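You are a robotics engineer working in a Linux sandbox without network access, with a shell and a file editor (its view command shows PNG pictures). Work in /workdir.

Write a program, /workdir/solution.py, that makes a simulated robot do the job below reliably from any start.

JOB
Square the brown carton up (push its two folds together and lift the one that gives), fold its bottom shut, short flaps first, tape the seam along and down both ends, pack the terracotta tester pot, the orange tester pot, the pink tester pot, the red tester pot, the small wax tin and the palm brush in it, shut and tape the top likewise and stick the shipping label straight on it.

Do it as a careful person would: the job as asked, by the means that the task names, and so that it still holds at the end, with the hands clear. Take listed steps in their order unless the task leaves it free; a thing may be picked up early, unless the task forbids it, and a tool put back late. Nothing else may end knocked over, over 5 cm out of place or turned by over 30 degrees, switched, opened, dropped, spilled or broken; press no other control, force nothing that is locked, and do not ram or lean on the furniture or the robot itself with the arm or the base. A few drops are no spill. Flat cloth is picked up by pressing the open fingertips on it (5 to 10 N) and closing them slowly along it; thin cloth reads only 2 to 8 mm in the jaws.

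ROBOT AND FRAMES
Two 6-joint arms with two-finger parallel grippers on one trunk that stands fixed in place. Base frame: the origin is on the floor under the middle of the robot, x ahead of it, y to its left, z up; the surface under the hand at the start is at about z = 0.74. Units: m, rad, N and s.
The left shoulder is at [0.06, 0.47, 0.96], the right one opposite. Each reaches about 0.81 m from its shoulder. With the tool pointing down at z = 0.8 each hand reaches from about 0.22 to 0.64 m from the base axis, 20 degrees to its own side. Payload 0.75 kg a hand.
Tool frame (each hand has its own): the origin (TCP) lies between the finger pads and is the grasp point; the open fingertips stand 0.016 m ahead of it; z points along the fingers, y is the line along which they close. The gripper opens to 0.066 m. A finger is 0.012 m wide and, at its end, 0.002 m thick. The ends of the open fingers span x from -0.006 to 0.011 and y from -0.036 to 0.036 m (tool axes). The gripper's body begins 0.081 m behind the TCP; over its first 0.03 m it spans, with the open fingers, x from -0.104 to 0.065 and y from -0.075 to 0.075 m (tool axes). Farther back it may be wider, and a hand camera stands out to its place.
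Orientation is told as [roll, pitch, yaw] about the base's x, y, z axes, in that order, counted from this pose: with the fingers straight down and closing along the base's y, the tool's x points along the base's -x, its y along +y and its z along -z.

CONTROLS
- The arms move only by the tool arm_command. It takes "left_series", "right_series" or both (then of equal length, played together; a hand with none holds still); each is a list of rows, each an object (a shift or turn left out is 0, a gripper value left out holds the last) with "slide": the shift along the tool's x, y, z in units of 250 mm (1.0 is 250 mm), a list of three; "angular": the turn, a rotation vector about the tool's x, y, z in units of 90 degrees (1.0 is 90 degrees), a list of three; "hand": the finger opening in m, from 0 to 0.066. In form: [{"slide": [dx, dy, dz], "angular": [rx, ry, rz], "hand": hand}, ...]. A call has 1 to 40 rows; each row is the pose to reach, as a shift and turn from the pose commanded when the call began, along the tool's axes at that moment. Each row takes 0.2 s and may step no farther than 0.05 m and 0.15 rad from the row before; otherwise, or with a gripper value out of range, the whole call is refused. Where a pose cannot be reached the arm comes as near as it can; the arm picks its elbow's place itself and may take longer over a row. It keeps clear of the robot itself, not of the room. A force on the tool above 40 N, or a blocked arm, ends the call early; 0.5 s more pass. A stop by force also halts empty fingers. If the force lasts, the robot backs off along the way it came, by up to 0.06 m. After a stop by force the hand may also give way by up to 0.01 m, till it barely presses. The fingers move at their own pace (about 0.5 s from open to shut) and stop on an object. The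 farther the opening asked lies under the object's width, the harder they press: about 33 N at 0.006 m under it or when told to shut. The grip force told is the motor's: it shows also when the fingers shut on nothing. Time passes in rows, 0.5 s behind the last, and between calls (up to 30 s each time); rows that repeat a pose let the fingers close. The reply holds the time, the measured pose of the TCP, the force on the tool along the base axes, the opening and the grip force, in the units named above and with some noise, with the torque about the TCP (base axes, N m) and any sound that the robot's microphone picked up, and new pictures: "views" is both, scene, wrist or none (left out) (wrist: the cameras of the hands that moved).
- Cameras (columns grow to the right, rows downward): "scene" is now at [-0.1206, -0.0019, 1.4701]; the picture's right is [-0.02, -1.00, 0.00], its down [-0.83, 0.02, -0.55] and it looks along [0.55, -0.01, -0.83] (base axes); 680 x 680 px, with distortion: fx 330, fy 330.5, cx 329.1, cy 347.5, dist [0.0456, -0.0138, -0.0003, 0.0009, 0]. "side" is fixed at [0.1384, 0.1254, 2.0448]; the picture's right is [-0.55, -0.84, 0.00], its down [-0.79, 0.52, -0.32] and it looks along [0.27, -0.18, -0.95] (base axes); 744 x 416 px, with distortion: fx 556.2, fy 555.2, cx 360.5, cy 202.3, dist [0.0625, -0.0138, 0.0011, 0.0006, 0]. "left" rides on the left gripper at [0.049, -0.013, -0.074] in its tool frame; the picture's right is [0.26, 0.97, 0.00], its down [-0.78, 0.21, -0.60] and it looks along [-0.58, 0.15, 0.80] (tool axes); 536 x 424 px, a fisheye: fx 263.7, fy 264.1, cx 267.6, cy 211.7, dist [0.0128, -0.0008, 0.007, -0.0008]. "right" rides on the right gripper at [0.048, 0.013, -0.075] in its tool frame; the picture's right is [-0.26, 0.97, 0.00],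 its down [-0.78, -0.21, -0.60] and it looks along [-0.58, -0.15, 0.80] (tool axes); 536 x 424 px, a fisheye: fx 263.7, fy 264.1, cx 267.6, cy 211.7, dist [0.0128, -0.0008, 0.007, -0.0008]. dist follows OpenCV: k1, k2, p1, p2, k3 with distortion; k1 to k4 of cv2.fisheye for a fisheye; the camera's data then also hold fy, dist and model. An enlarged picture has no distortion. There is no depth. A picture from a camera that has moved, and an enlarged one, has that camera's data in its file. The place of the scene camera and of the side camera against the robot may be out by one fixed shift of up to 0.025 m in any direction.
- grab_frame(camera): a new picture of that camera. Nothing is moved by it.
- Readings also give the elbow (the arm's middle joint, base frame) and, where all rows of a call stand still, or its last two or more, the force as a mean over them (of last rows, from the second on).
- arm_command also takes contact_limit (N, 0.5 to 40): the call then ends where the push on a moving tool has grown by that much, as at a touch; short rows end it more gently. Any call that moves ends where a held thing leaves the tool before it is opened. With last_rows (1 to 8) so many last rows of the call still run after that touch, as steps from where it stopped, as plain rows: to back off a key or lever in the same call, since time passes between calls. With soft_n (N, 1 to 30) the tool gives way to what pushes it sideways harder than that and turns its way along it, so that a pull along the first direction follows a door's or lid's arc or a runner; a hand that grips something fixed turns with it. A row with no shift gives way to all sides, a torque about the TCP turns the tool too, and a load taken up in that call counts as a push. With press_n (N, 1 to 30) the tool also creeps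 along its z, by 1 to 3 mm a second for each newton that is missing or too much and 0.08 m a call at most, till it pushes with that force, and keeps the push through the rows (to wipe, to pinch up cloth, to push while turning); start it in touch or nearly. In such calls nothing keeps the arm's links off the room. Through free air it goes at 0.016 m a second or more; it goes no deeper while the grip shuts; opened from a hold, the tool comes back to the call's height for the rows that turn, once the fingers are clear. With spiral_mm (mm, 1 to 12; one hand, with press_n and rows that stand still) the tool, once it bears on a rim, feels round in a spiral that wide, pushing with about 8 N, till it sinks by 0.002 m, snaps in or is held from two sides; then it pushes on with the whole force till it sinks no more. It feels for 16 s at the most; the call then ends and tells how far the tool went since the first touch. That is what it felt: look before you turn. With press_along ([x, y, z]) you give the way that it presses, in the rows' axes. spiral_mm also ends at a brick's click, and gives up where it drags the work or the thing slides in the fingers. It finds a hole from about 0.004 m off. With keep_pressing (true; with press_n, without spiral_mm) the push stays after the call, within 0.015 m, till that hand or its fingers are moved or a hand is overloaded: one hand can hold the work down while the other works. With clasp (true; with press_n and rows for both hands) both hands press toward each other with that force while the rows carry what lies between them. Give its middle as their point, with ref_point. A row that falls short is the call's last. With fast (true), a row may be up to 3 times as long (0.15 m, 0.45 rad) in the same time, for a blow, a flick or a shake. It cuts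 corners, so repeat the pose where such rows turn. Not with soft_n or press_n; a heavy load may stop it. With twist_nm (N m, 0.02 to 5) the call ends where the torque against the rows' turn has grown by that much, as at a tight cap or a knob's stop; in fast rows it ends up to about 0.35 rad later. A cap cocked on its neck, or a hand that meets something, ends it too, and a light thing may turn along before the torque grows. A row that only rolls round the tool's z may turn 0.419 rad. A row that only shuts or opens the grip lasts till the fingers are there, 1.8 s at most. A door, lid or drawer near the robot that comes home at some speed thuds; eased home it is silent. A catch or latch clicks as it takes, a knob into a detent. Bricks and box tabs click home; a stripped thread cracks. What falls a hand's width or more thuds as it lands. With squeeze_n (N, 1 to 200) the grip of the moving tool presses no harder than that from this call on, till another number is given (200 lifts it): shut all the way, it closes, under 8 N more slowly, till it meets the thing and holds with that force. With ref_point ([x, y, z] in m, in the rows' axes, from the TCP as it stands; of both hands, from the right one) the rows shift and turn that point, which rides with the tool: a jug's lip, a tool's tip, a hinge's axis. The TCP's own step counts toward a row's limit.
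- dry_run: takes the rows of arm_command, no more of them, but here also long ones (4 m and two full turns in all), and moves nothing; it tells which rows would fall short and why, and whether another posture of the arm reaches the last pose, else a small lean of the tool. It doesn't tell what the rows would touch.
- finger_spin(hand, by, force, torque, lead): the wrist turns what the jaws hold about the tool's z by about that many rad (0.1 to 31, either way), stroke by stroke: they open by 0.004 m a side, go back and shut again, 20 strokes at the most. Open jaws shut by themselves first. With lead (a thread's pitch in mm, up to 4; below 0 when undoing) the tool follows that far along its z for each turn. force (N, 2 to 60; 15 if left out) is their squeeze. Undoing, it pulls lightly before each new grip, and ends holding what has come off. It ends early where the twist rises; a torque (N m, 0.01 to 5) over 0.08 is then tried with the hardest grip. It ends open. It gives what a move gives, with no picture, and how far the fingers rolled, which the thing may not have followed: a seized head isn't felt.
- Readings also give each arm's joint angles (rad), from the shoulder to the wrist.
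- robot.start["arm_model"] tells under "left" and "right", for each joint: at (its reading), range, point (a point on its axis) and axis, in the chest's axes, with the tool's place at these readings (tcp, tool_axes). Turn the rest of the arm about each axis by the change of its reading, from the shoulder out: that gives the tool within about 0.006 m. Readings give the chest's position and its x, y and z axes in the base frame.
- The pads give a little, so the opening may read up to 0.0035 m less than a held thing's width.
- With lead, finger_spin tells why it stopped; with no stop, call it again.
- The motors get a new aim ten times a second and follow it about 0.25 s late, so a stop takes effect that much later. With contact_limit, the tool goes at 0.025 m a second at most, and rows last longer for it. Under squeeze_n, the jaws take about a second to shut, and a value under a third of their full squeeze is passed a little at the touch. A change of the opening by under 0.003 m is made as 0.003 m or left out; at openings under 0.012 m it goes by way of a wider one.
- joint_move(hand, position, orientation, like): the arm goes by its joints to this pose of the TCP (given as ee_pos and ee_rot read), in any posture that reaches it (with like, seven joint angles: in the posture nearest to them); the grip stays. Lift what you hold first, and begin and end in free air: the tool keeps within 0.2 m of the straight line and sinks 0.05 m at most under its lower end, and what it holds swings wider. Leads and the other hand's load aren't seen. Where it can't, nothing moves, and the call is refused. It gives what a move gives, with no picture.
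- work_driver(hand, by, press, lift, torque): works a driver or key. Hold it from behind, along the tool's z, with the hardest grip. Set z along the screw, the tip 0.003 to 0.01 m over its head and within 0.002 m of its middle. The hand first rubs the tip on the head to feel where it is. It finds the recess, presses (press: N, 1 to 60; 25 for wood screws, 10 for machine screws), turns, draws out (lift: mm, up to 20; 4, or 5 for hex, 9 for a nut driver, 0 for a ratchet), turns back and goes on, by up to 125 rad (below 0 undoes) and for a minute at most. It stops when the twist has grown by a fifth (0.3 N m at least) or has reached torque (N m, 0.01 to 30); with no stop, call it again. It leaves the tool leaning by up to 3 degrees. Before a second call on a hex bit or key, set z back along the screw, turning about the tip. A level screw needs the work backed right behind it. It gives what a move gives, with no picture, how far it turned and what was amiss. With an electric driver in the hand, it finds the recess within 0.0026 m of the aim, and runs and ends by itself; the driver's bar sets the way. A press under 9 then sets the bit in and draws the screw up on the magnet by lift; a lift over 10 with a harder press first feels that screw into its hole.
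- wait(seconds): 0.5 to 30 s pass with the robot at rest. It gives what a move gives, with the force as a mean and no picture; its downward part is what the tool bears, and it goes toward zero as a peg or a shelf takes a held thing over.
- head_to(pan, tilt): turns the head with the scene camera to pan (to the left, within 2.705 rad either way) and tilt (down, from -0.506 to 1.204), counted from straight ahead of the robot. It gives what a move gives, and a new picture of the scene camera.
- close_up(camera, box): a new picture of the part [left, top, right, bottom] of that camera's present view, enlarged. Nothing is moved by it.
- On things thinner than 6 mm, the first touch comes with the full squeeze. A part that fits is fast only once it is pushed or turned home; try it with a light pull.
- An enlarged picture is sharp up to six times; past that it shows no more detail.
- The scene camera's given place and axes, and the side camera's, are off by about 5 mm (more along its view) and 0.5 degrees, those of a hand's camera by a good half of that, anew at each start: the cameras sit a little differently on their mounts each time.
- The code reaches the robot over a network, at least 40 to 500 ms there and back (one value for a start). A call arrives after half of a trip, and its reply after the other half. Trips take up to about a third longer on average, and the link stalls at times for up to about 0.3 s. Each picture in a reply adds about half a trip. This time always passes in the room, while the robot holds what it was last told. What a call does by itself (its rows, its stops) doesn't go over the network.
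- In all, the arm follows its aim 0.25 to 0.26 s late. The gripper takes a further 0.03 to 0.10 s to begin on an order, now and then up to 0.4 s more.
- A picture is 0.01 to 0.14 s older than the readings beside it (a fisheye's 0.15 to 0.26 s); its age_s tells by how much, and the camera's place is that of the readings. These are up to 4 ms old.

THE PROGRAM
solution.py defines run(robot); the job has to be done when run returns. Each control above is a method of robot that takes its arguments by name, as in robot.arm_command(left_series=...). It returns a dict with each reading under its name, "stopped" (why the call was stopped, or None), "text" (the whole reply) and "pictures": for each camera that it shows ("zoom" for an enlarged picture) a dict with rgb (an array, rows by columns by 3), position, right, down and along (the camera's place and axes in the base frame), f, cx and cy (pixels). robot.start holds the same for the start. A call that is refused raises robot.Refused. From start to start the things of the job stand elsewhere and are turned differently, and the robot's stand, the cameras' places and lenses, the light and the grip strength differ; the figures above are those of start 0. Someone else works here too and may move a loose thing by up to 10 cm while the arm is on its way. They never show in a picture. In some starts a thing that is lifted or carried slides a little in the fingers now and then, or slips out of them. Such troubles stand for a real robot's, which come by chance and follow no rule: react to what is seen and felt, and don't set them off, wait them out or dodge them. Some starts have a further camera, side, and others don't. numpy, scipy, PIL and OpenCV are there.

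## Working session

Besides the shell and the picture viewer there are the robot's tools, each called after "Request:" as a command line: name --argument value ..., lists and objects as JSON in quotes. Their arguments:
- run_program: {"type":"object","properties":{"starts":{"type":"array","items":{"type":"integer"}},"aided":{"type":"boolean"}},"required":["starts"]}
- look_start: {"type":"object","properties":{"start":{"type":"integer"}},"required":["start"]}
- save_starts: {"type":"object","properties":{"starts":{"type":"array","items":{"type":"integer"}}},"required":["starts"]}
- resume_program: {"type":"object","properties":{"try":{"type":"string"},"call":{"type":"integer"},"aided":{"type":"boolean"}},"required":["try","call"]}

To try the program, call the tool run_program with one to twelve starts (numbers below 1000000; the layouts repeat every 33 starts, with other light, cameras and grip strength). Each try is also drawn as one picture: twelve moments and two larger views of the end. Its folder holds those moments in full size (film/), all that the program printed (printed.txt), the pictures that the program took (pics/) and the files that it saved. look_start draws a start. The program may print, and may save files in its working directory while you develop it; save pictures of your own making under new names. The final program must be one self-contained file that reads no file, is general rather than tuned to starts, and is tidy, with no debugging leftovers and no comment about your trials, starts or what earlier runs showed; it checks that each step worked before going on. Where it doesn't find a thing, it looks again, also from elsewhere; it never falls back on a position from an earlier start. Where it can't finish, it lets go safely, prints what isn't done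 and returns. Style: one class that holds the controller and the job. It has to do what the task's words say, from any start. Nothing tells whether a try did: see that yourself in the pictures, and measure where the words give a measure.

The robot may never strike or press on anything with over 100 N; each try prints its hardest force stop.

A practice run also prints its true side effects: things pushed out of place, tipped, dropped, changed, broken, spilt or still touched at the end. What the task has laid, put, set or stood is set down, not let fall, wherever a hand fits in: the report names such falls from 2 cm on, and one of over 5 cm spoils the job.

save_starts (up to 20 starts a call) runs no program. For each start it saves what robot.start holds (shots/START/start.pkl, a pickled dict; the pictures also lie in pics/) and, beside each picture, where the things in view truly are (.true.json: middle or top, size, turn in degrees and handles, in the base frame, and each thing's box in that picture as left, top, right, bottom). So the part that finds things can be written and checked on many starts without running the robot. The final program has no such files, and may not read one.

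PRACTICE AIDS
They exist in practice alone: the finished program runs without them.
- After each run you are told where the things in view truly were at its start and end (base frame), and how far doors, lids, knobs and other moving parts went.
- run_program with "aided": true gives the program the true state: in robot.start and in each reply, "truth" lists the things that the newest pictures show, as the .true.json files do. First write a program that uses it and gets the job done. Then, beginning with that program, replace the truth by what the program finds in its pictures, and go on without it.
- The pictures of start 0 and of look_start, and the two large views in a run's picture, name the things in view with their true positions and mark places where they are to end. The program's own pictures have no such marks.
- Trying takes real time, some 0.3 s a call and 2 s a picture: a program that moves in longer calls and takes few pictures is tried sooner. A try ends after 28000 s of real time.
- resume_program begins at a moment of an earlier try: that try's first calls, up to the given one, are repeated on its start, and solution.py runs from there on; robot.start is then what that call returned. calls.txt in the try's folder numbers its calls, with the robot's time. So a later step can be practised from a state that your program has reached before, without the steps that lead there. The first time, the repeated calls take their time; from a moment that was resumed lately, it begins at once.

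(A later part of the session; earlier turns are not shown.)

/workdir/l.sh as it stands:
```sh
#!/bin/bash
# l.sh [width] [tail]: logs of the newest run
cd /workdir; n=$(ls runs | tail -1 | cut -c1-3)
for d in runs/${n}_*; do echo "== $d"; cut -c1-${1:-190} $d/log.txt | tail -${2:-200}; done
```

Request:
run_program --starts '[1,2,4,12]' --aided true

```text
start 1: the program ran to its end; ended at 414 s after 187 calls; force stops 0; side effects: none; picture: runs/084_start1/film.png
truly, at the start (base frame, m): brown carton middle [0.419, -0.204, 0.742], turned -86.0 degrees; terracotta tester pot middle [0.334, -0.029, 0.766], turned -31.0 degrees; brown carton inside top [0.374, -0.207, 0.823], turned -86.0 degrees; orange tester pot middle [0.353, 0.105, 0.766], turned -20.0 degrees; pink tester pot middle [0.303, 0.196, 0.766], turned -135.0 degrees; red tester pot middle [0.539, 0.071, 0.766], turned 92.0 degrees; small wax tin middle [0.429, 0.147, 0.754], turned 89.0 degrees; palm brush middle [0.451, -0.007, 0.771], turned -180.0 degrees; shipping label middle [0.631, 0.092, 0.815], turned -74.0 degrees; brown carton left bottom flap middle [0.33, -0.18, 0.748], turned to 0.0 degrees (shut 90.0, open 0.0); brown carton front bottom flap middle [0.328, -0.21, 0.742], turned to 0.0 degrees (shut 90.0, open 0.0); brown carton left wall middle [0.417, -0.174, 0.748], turned to 2.0 degrees (shut 90.0, open 0.0); brown carton back bottom flap middle [0.338, -0.37, 0.751], turned to 0.0 degrees (shut 90.0, open 0.0); brown carton left top flap middle [0.504, -0.168, 0.748], turned to 0.0 degrees (shut 90.0, open 0.0); brown carton front top flap middle [0.51, -0.198, 0.742], turned to 0.0 degrees (shut 90.0, open 0.0); brown carton back wall middle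 [0.43, -0.364, 0.751], turned to 178.0 degrees (shut 90.0, open 0.0)
truly, at the end (base frame, m): brown carton middle [0.409, -0.284, 0.742], turned -73.0 degrees; terracotta tester pot middle [0.385, 0.031, 0.766], turned -23.0 degrees; brown carton inside top [0.366, -0.297, 0.823], turned -73.0 degrees; orange tester pot middle [0.353, 0.105, 0.766], turned -20.0 degrees; pink tester pot middle [0.303, 0.196, 0.766], turned -135.0 degrees; red tester pot middle [0.539, 0.071, 0.766], turned 92.0 degrees; small wax tin middle [0.429, 0.147, 0.754], turned 89.0 degrees; palm brush middle [0.591, -0.049, 0.771], turned 120.0 degrees; shipping label middle [0.631, 0.092, 0.815], turned -74.0 degrees; brown carton back bottom flap middle [0.319, -0.302, 0.905], turned to 0.0 degrees (shut 90.0, open 0.0); brown carton back wall middle [0.407, -0.276, 0.905], turned to 87.1 degrees (shut 90.0, open 0.0); brown carton left bottom flap middle [0.292, -0.198, 0.823], turned to 0.2 degrees (shut 90.0, open 0.0); brown carton right bottom flap middle [0.356, -0.412, 0.823], turned to -0.0 degrees (shut 90.0, open 0.0); brown carton left wall middle [0.376, -0.173, 0.823], turned to 92.9 degrees (shut 90.0, open 0.0); brown carton front bottom flap middle [0.321, -0.31, 0.742], turned to 0.1 degrees (shut 90.0, open 0.0); brown carton right wall middle [0.44, -0.387, 0.824], turned to 92.9 degrees (shut 90.0, open 0.0)
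truly, parts that move: brown carton left bottom flap turns from 90 (shut) to 0 (open) degrees: 0 at the start, 0 to 0.2 on the way, 0.2 at the end; brown carton front bottom flap turns from 90 (shut) to 0 (open) degrees: 0 at the start, 0 to 0.1 on the way, 0.1 at the end; brown carton left wall turns from 90 (shut) to 0 (open) degrees: 2 at the start, 2 to 135 on the way, 92.9 at the end; brown carton back bottom flap turns from 90 (shut) to 0 (open) degrees: 0 at the start, 0 to 0 on the way, 0 at the end; brown carton left top flap turns from 90 (shut) to 0 (open) degrees: 0 at the start, 0 to 0 on the way, -0 at the end; brown carton front top flap turns from 90 (shut) to 0 (open) degrees: 0 at the start, 0 to 0 on the way, 0 at the end; brown carton back wall turns from 90 (shut) to 0 (open) degrees: 178 at the start, 45 to 178 on the way, 87.1 at the end; brown carton back top flap turns from 90 (shut) to 0 (open) degrees: 0 at the start, 0 to 0 on the way, 0 at the end
the left hand fell short; trying again

start 2: the program ran to its end; ended at 134 s after 77 calls; force stops 0; side effects: kit brush is still touched; picture: runs/084_start2/film.png
truly, at the start (base frame, m): brown carton middle [0.39, -0.278, 0.742], turned -8.0 degrees; terracotta tester pot middle [0.316, -0.032, 0.766], turned -95.0 degrees; brown carton inside top [0.384, -0.322, 0.823], turned -8.0 degrees; orange tester pot middle [0.465, 0.098, 0.766], turned 41.0 degrees; pink tester pot middle [0.394, -0.043, 0.766], turned -125.0 degrees; red tester pot middle [0.314, 0.066, 0.766], turned 125.0 degrees; small wax tin middle [0.59, 0.079, 0.754], turned 3.0 degrees; palm brush middle [0.473, -0.083, 0.771], turned 91.0 degrees; shipping label middle [0.571, -0.049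, 0.815], turned -100.0 degrees; brown carton left bottom flap middle [0.348, -0.36, 0.748], turned to 0.0 degrees (shut 90.0, open 0.0); brown carton left wall middle [0.36, -0.274, 0.748], turned to 2.0 degrees (shut 90.0, open 0.0); brown carton front bottom flap middle [0.377, -0.368, 0.742], turned to 0.0 degrees (shut 90.0, open 0.0); brown carton left top flap middle [0.373, -0.187, 0.748], turned to 0.0 degrees (shut 90.0, open 0.0); brown carton front top flap middle [0.403, -0.187, 0.742], turned to 0.0 degrees (shut 90.0, open 0.0); brown carton back bottom flap middle [0.536, -0.39, 0.751], turned to 0.0 degrees (shut 90.0, open 0.0); brown carton back wall middle [0.549, -0.3, 0.751], turned to 178.0 degrees (shut 90.0, open 0.0)
truly, at the end (base frame, m): brown carton middle [0.39, -0.278, 0.742], turned -8.0 degrees; terracotta tester pot middle [0.316, -0.032, 0.766], turned -95.0 degrees; brown carton inside top [0.384, -0.322, 0.823], turned -8.0 degrees; orange tester pot middle [0.465, 0.098, 0.766], turned 41.0 degrees; pink tester pot middle [0.394, -0.043, 0.766], turned -125.0 degrees; red tester pot middle [0.314, 0.066, 0.766], turned 125.0 degrees; small wax tin middle [0.59, 0.079, 0.754], turned 3.0 degrees; palm brush middle [0.472, -0.085, 0.797], turned 91.0 degrees; shipping label middle [0.571, -0.049, 0.815], turned -100.0 degrees; label feeder middle [0.597, -0.053, 0.777], turned -100.0 degrees; brown carton front top flap middle [0.403, -0.187, 0.742], turned to 0.0 degrees (shut 90.0, open 0.0); brown carton left top flap middle [0.373, -0.187, 0.748], turned to 0.0 degrees (shut 90.0, open 0.0); brown carton back top flap middle [0.561, -0.209, 0.751], turned to 0.0 degrees (shut 90.0, open 0.0); brown carton right top flap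 middle [0.591, -0.218, 0.745], turned to -0.0 degrees (shut 90.0, open 0.0); brown carton left wall middle [0.36, -0.274, 0.748], turned to 2.0 degrees (shut 90.0, open 0.0); brown carton back wall middle [0.549, -0.3, 0.751], turned to 178.0 degrees (shut 90.0, open 0.0)
truly, parts that move: brown carton left bottom flap turns from 90 (shut) to 0 (open) degrees: 0 at the start, 0 to 0 on the way, 0 at the end; brown carton left wall turns from 90 (shut) to 0 (open) degrees: 2 at the start, 2 to 2 on the way, 2 at the end; brown carton front bottom flap turns from 90 (shut) to 0 (open) degrees: 0 at the start, 0 to 0 on the way, 0 at the end; brown carton left top flap turns from 90 (shut) to 0 (open) degrees: 0 at the start, 0 to 0 on the way, 0 at the end; brown carton front top flap turns from 90 (shut) to 0 (open) degrees: 0 at the start, 0 to 0 on the way, 0 at the end; brown carton back bottom flap turns from 90 (shut) to 0 (open) degrees: 0 at the start, 0 to 0 on the way, 0 at the end; brown carton back wall turns from 90 (shut) to 0 (open) degrees: 178 at the start, 178 to 178 on the way, 178 at the end; brown carton back top flap turns from 90 (shut) to 0 (open) degrees: 0 at the start, 0 to 0 on the way, 0 at the end
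the left hand can't reach [ 0.484 -0.081  0.875]; trying again

start 4: the program ran to its end; ended at 453 s after 186 calls; force stops 0; side effects: kit carton back bottom is still touched; kit carton front bottom is still touched; kit gun is still touched; picture: runs/084_start4/film.png
truly, at the start (base frame, m): terracotta tester pot middle [0.456, 0.105, 0.766], turned -129.0 degrees; brown carton inside top [0.481, -0.133, 0.823], turned -130.0 degrees; orange tester pot middle [0.364, 0.097, 0.766], turned 123.0 degrees; pink tester pot middle [0.471, 0.18, 0.766], turned 92.0 degrees; red tester pot middle [0.384, 0.18, 0.766], turned 179.0 degrees; small wax tin middle [0.573, 0.18, 0.754], turned 83.0 degrees; palm brush middle [0.558, 0.081, 0.771], turned -86.0 degrees; shipping label middle [0.672, 0.127, 0.815], turned -72.0 degrees; brown carton back bottom flap middle [0.343, -0.226, 0.751], turned to 0.0 degrees (shut 90.0, open 0.0); brown carton right bottom flap middle [0.327, -0.252, 0.745], turned to -0.0 degrees (shut 90.0, open 0.0); brown carton front bottom flap middle [0.445, -0.103, 0.742], turned to 0.0 degrees (shut 90.0, open 0.0); brown carton left bottom flap middle [0.467, -0.082, 0.748], turned to 0.0 degrees (shut 90.0, open 0.0); brown carton back wall middle [0.414, -0.285, 0.751], turned to 178.0 degrees (shut 90.0, open 0.0); brown carton left wall middle [0.535, -0.138, 0.748], turned to 2.0 degrees (shut 90.0, open 0.0); brown carton back top flap middle [0.484, -0.343, 0.751], turned to 0.0 degrees (shut 90.0, open 0.0); brown carton front top flap middle [0.586, -0.22, 0.742], turned to 0.0 degrees (shut 90.0, open 0.0)
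truly, at the end (base frame, m): brown carton middle [0.323, -0.226, 0.871], turned -59.0 degrees; terracotta tester pot middle [0.456, 0.104, 0.766], turned -130.0 degrees; brown carton inside top [0.393, -0.184, 0.916], turned -59.0 degrees; orange tester pot middle [0.364, 0.097, 0.766], turned 123.0 degrees; pink tester pot middle [0.471, 0.18, 0.766], turned 92.0 degrees; red tester pot middle [0.384, 0.18, 0.766], turned 179.0 degrees; small wax tin middle [0.573, 0.18, 0.754], turned 83.0 degrees; palm brush middle [0.558, 0.081, 0.771], turned -86.0 degrees; shipping label middle [0.672, 0.127, 0.815], turned -72.0 degrees; brown carton left bottom flap middle [0.357, -0.126, 0.918], turned to 90.0 degrees (shut 90.0, open 0.0); brown carton back bottom flap middle [0.431, -0.167, 0.922], turned to 90.3 degrees (shut 90.0, open 0.0); brown carton front bottom flap middle [0.358, -0.205, 0.922], turned to 90.3 degrees (shut 90.0, open 0.0); red tape gun middle [0.543, -0.518, 0.915], turned 7.0 degrees; brown carton left wall middle [0.337, -0.09, 0.871], turned to 88.2 degrees (shut 90.0, open 0.0); brown carton back wall middle [0.466, -0.146, 0.871], turned to 91.8 degrees (shut 90.0, open 0.0); brown carton right bottom flap middle [0.432, -0.247, 0.918], turned to 90.0 degrees (shut 90.0, open 0.0)
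truly, parts that move: brown carton back bottom flap turns from 90 (shut) to 0 (open) degrees: 0 at the start, 0 to 90.3 on the way, 90.3 at the end; brown carton right bottom flap turns from 90 (shut) to 0 (open) degrees: -0 at the start, -0 to 102.4 on the way, 90 at the end; brown carton front bottom flap turns from 90 (shut) to 0 (open) degrees: 0 at the start, -0.6 to 90.3 on the way, 90.3 at the end; brown carton left bottom flap turns from 90 (shut) to 0 (open) degrees: 0 at the start, 0 to 105.1 on the way, 90 at the end; brown carton back wall turns from 90 (shut) to 0 (open) degrees: 178 at the start, 45.2 to 178 on the way, 91.8 at the end; brown carton left wall turns from 90 (shut) to 0 (open) degrees: 2 at the start, 2 to 134.8 on the way, 88.2 at the end; brown carton back top flap turns from 90 (shut) to 0 (open) degrees: 0 at the start, 0 to 0 on the way, 0 at the end; brown carton front top flap turns from 90 (shut) to 0 (open) degrees: 0 at the start, 0 to 0.1 on the way, 0.1 at the end

start 12: the program ran to its end; ended at 676 s after 371 calls; force stops 0; side effects: none; picture: runs/084_start12/film.png
truly, at the start (base frame, m): brown carton middle [0.416, -0.19, 0.742], turned -51.0 degrees; terracotta tester pot middle [0.353, -0.009, 0.766], turned 14.0 degrees; brown carton inside top [0.381, -0.218, 0.823], turned -51.0 degrees; orange tester pot middle [0.311, 0.167, 0.766], turned 172.0 degrees; pink tester pot middle [0.307, 0.091, 0.766], turned -28.0 degrees; red tester pot middle [0.421, 0.057, 0.766], turned -91.0 degrees; small wax tin middle [0.395, 0.146, 0.754], turned 63.0 degrees; palm brush middle [0.504, 0.046, 0.771], turned 138.0 degrees; shipping label middle [0.638, 0.098, 0.815], turned -114.0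 degrees; brown carton left bottom flap middle [0.329, -0.221, 0.748], turned to 0.0 degrees (shut 90.0, open 0.0); brown carton left wall middle [0.397, -0.167, 0.748], turned to 2.0 degrees (shut 90.0, open 0.0); brown carton front bottom flap middle [0.344, -0.247, 0.742], turned to 0.0 degrees (shut 90.0, open 0.0); brown carton left top flap middle [0.465, -0.112, 0.748], turned to 0.0 degrees (shut 90.0, open 0.0); brown carton front top flap middle [0.487, -0.134, 0.742], turned to 0.0 degrees (shut 90.0, open 0.0); label feeder middle [0.662, 0.087, 0.777], turned -114.0 degrees; brown carton back bottom flap middle [0.444, -0.372, 0.751], turned to 0.0 degrees (shut 90.0, open 0.0)
truly, at the end (base frame, m): brown carton middle [0.392, -0.153, 0.742], turned -69.0 degrees; terracotta tester pot middle [0.474, 0.127, 0.766], turned 33.0 degrees; brown carton inside top [0.351, -0.169, 0.823], turned -69.0 degrees; orange tester pot middle [0.311, 0.167, 0.766], turned 172.0 degrees; pink tester pot middle [0.307, 0.091, 0.766], turned -28.0 degrees; red tester pot middle [0.436, 0.08, 0.766], turned -84.0 degrees; small wax tin middle [0.395, 0.146, 0.754], turned 63.0 degrees; palm brush middle [0.571, 0.002, 0.771], turned 104.0 degrees; shipping label middle [0.638, 0.098, 0.815], turned -114.0 degrees; brown carton back bottom flap middle [0.365, -0.335, 0.751], turned to 0.0 degrees (shut 90.0, open 0.0); red tape gun middle [0.518, -0.597, 0.769], turned 0.0 degrees; spindle middle [0.365, -0.815, 0.808], turned -90.0 degrees; brown carton back wall middle [0.45, -0.302, 0.751], turned to 178.0 degrees (shut 90.0, open 0.0); spindle middle [0.365, -0.875, 0.808], turned -90.0 degrees; brown carton front bottom flap middle [0.307, -0.186, 0.742], turned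 to 0.0 degrees (shut 90.0, open 0.0); brown carton back top flap middle [0.535, -0.27, 0.751], turned to 0.0 degrees (shut 90.0, open 0.0)
truly, parts that move: brown carton left bottom flap turns from 90 (shut) to 0 (open) degrees: 0 at the start, 0 to 0 on the way, 0 at the end; brown carton left wall turns from 90 (shut) to 0 (open) degrees: 2 at the start, 2 to 2 on the way, 2 at the end; brown carton front bottom flap turns from 90 (shut) to 0 (open) degrees: 0 at the start, 0 to 0 on the way, 0 at the end; brown carton left top flap turns from 90 (shut) to 0 (open) degrees: 0 at the start, -0.3 to 0 on the way, -0.3 at the end; brown carton front top flap turns from 90 (shut) to 0 (open) degrees: 0 at the start, 0 to 0.1 on the way, 0 at the end; brown carton back bottom flap turns from 90 (shut) to 0 (open) degrees: 0 at the start, 0 to 0 on the way, 0 at the end; brown carton back wall turns from 90 (shut) to 0 (open) degrees: 178 at the start, 178 to 178 on the way, 178 at the end; brown carton back top flap turns from 90 (shut) to 0 (open) degrees: 0 at the start, 0 to 0 on the way, 0 at the end
the flat carton didn't follow the hand; trying again
the flat carton didn't follow the hand; trying again
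```

```bash
cd /workdir; ./l.sh 165 60 | grep -v "> put\|> survey\|> make_room"
```

```text
== runs/084_start1
  #8 flat [  0.435  -0.294 -85.59 ] err 10 -11 0.4
  #52 flat [  0.435  -0.294 -85.604] err 10 -11 0.4
  #55 gun [ 0.529 -0.619 28.495] err 7 4 0.5
  #58 label [ 0.629  0.091 17.199] err -2 -1 1.2
  #59 flat [  0.426  -0.284 -85.414] err 2 0 0.6
  #67 things red[538,71]e[-1,0] ter[335,-30]e[1,-1] ora[352,104]e[-1,-1] pin[302,193]e[-1,-3] wax[428,146]e[-1,-1] pal[449,-8]e[-2,-1]
#69 t=121 real=123 > pick left terracotta pot 0.09
  #74 confirm [2 2] q 0.89 err [2 1]
#92 t=177 real=153 > pick right palm brush 0.09
  #97 confirm [ 3 -3] q 0.78 err [ 1 -4]
  #114 flat [  0.426  -0.284 -85.406] err 2 0 0.6
#114 t=220 real=189 > drag_flat [  0.399  -0.236 -72.   ]
  #129 flat [  0.41   -0.242 -85.314] err 2 0 0.7
#129 t=257 real=215 > drag_flat [  0.399  -0.236 -72.   ]
   #138 ["left hand out of reach, approached as far as the arm can: row 11 (row 11: the arm would meet the robot's body; short by 0.005 m and 0.017 rad)"]
#138 !! drag_flat: the left hand fell short
#138 !! make_room: the left hand fell short
#138 t=277 real=230 > let_go left
#142 t=289 real=242 > let_go right
  #147 flat [  0.406  -0.238 -72.393] err 1 -1 0.8
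  #155 things red[538,71]e[-1,0] ter[384,30]e[-1,-1] ora[352,104]e[-1,-1] pin[302,193]e[-1,-3] wax[428,146]e[-1,-1] pal[589,-49]e[-2,0]
  #156 flat [  0.406  -0.238 -72.32 ] err 2 -1 0.9
#156 t=298 real=261 > drag_flat [  0.399  -0.251 -72.   ]
  #164 flat [  0.402  -0.247 -72.516] err 1 -1 0.7
#164 t=322 real=271 > open_carton 0.009
  #184 box [ 0.411 -0.28   0.823] -73.4 q 0.93 skew -4.7 [-4  1 -1  0] err 2 3 -16 -0.2 n5
  @184 brown carton [0.409, -0.284, 0.742] y-73.0 t0 | Bb=0 Bt=0 Bw=87 Fb=0 Rb=-0 Rt=-0 Rw=93
#184 t=403 real=341 > stand_up [ 0.411 -0.28   0.823] [ 0.286 -0.958  0.   ] [ 0.395 -0.19   0.871] [ 0.515 -0.857  0.   ]
   #187 ["right hand out of reach, approached as far as the arm can: row 2 (row 2: the arm would meet the robot's body; short by 0.017 m and 0.0 rad)"]
#187 !! stand_up: the right hand fell short
line 1731, in run line 1766, in script line 1609, in set_upright line 1268, in stand_up line 1657, in follow line 771, in follow line 1688, in play line 767, in play
end #187 t=414 real=348
== runs/084_start12
  #8 flat [  0.473  -0.255 -51.47 ] err 8 -3 0.0
  #51 flat [  0.473  -0.255 -51.332] err 7 -3 0.2
  #54 gun [ 0.484 -0.612 -0.001] err 8 3 -0.0
  #57 label [  0.636   0.102 -24.492] err -2 4 -0.5
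  #58 flat [  0.466  -0.25  -50.911] err 0 3 0.6
  #66 things red[420,60]e[-1,3] ter[352,-6]e[-1,3] pin[305,93]e[-2,2] ora[310,170]e[-1,3] wax[393,150]e[-2,4] pal[501,49]e[-3,3]
#68 t=118 real=111 > pick left terracotta pot 0.09
  #73 confirm [1 0] q 0.88 err [0 3]
#91 t=166 real=137 > pick left palm brush 0.09
  #96 confirm [ 1 -1] q 0.76 err [-2  2]
  #113 flat [  0.466  -0.25  -50.911] err 0 3 0.6
#113 t=200 real=163 > drag_flat [  0.419  -0.221 -72.   ]
  #128 flat [  0.431  -0.233 -51.671] err 0 3 0.7
#128 t=230 real=185 > drag_flat [  0.419  -0.221 -72.   ]
  #143 flat [  0.422  -0.23  -63.674] err 0 3 0.8
#143 t=261 real=206 > drag_flat [  0.419  -0.221 -72.   ]
  #158 flat [  0.422  -0.229 -64.782] err 0 3 1.0
#158 t=291 real=228 > drag_flat [  0.419  -0.221 -72.   ]
  #173 flat [  0.422  -0.228 -65.624] err 0 4 0.9
#173 t=321 real=248 > drag_flat [  0.419  -0.221 -72.   ]
#187 !! make_room: the flat carton didn't follow the hand
#187 t=351 real=265 > let_go left
#191 t=355 real=266 > let_go right
  #196 flat [  0.421  -0.227 -66.048] err 0 4 1.0
  #204 things red[430,79]e[-2,3] ter[472,131]e[-2,4] pin[305,93]e[-2,2] ora[310,170]e[-1,3] wax[393,150]e[-2,4] pal[568,6]e[-3,4]
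  #205 flat [  0.421  -0.227 -66.037] err 0 4 1.0
#205 t=358 real=277 > drag_flat [  0.419  -0.221 -72.   ]
  #220 flat [  0.422  -0.227 -66.754] err 0 3 0.8
#220 t=393 real=298 > drag_flat [  0.419  -0.221 -72.   ]
  #235 flat [  0.421  -0.227 -66.704] err 0 3 0.9
#235 t=424 real=317 > drag_flat [  0.419  -0.221 -72.   ]
  #250 flat [  0.421  -0.226 -66.714] err 0 3 0.8
#250 t=454 real=336 > drag_flat [  0.419  -0.221 -72.   ]
  #265 flat [  0.422  -0.226 -67.118] err 0 3 0.7
#265 t=484 real=355 > drag_flat [  0.419  -0.221 -72.   ]
#279 !! make_room: the flat carton didn't follow the hand
#279 t=514 real=372 > let_go left
#283 t=518 real=374 > let_go right
  #288 flat [  0.422  -0.226 -67.182] err -1 2 0.6
  #296 things red[432,81]e[-2,3] ter[472,131]e[-2,4] pin[305,93]e[-2,2] ora[310,170]e[-1,3] wax[393,150]e[-2,4] pal[568,6]e[-3,4]
  #297 flat [  0.422  -0.226 -67.175] err -1 2 0.6
#297 t=521 real=385 > drag_flat [  0.419  -0.221 -72.   ]
  #312 flat [  0.422  -0.225 -67.327] err 0 3 1.0
#312 t=556 real=405 > drag_flat [  0.419  -0.221 -72.   ]
  #327 flat [  0.421  -0.225 -67.661] err 0 3 0.6
#327 t=586 real=423 > drag_flat [  0.419  -0.221 -72.   ]
  #342 flat [  0.421  -0.225 -67.957] err 0 3 0.9
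#342 t=616 real=441 > drag_flat [  0.419  -0.221 -72.   ]
  #357 flat [  0.421  -0.225 -68.042] err 0 3 0.8
#357 t=646 real=460 > drag_flat [  0.419  -0.221 -72.   ]
#371 !! make_room: the flat carton didn't follow the hand
line 1731, in run line 1765, in script line 1587, in attempt line 1602, in square_up line 1158, in make_room RuntimeError: the flat carton didn't follow the hand
end #371 t=676 real=479
== runs/084_start2
  #8 flat [ 0.453 -0.298 -8.249] err -16 -9 -0.2
  #50 flat [ 0.453 -0.298 -8.26 ] err -16 -9 -0.2
  #53 gun [  0.423  -0.621 -10.802] err 16 1 0.2
  #56 label [  0.579  -0.044 -10.082] err 8 5 -0.1
  #57 flat [ 0.48  -0.286 -7.946] err 10 3 0.1
  #65 things ora[472,103]e[7,5] red[321,70]e[7,4] ter[324,-29]e[8,3] pin[402,-40]e[8,3] wax[598,84]e[8,5] pal[481,-80]e[8,3]
#67 t=105 real=103 > pick left palm brush 0.09
  #72 confirm [ 3 -1] q 0.84 err [11  2]
#77 !! pick: the left hand can't reach [ 0.484 -0.081  0.875]
#77 !! make_room: the left hand can't reach [ 0.484 -0.081  0.875]
#77 t=134 real=115 > let_go left
#77 !! put: the left hand can't reach [ 0.484 -0.081  0.987]
#77 !! let_go: the left hand can't reach [ 0.484 -0.081  0.987]
Error: the left hand can't reach [ 0.484 -0.081  0.875] another exception occurred: Traceback (most recent call last): line 1731, in run line 1765, in script line 15
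end #77 t=134 real=115
== runs/084_start4
  #8 flat [   0.449   -0.214 -129.794] err -15 9 -0.1
  #53 flat [   0.449   -0.214 -129.805] err -15 9 -0.1
  #56 gun [ 0.505 -0.541  7.003] err 0 1 0.0
  #59 label [ 0.671  0.121 18.644] err -1 -6 0.6
  #60 flat [   0.463   -0.226 -129.746] err -1 -3 -0.0
  #68 things ter[457,101]e[1,-4] pin[472,176]e[1,-4] ora[364,93]e[0,-4] red[385,176]e[1,-4] wax[574,175]e[1,-5] pal[556,77]e[-2,-4]
  #69 flat [   0.463   -0.226 -129.696] err -1 -3 0.0
#69 t=132 real=121 > drag_flat [  0.399  -0.221 -72.   ]
  #84 flat [   0.421   -0.227 -130.397] err -1 -2 0.1
#84 t=186 real=148 > drag_flat [  0.399  -0.221 -72.   ]
  #99 flat [  0.411  -0.225 -77.934] err -1 -1 -0.0
#99 t=222 real=178 > drag_flat [  0.399  -0.221 -72.   ]
  #114 flat [  0.405  -0.224 -75.137] err -2 -1 -0.1
#114 t=256 real=199 > open_carton 0.009
  #134 box [ 0.411 -0.252  0.823] -74.9 q 0.92 skew -4.4 [-9  4 -1 -2] err 1 -2 0 -0.6 n4
  @134 brown carton [0.414, -0.254, 0.742] y-74.0 t0 | Bb=0 Bw=88 Fb=0 Rb=0 Rt=0 Rw=92
#134 t=334 real=266 > stand_up [ 0.411 -0.252  0.823] [ 0.261 -0.965  0.   ] [ 0.395 -0.19   0.871] [ 0.515 -0.857  0.   ]
   #137 ["right hand out of reach, approached as far as the arm can: row 5 (row 5: the arm would meet the robot's body; short by 0.011 m and 0.0 rad)"]
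  #148 box [ 0.396 -0.189  0.922] -58.2 q 0.85 skew 4.4 [-2  3  2 -1] err 3 -1 0 0.3 n2
  @148 brown carton [0.325, -0.228, 0.871] y-58.0 t90 | red tape gun [0.545, -0.519, 0.769] y7.0 t0 | Fb=0 Ft=0 Rb=-0 Rt=0 Rw=88
#148 t=371 real=293 > fold_short_flaps
#155 t=389 real=307 > fold_long_flaps
#165 t=411 real=331 > hold_seam
  #173 box [ 0.39  -0.186  0.922] -58.1 q 0.92 skew 4.4 [90 91 91 90] err -2 -4 0 0.8 n4
  @173 brown carton [0.323, -0.226, 0.871] y-59.0 t90 | Bb=90 Bw=92 Fb=90 Lb=90 Lw=88 Rb=90 Rw=88
#173 t=432 real=356 > take_gun
  #176 gun [ 0.505 -0.541  7.066] 
  #181 confirm [ 2 -2] q 0.59 err [2 0]
end #186 t=452 real=383
```

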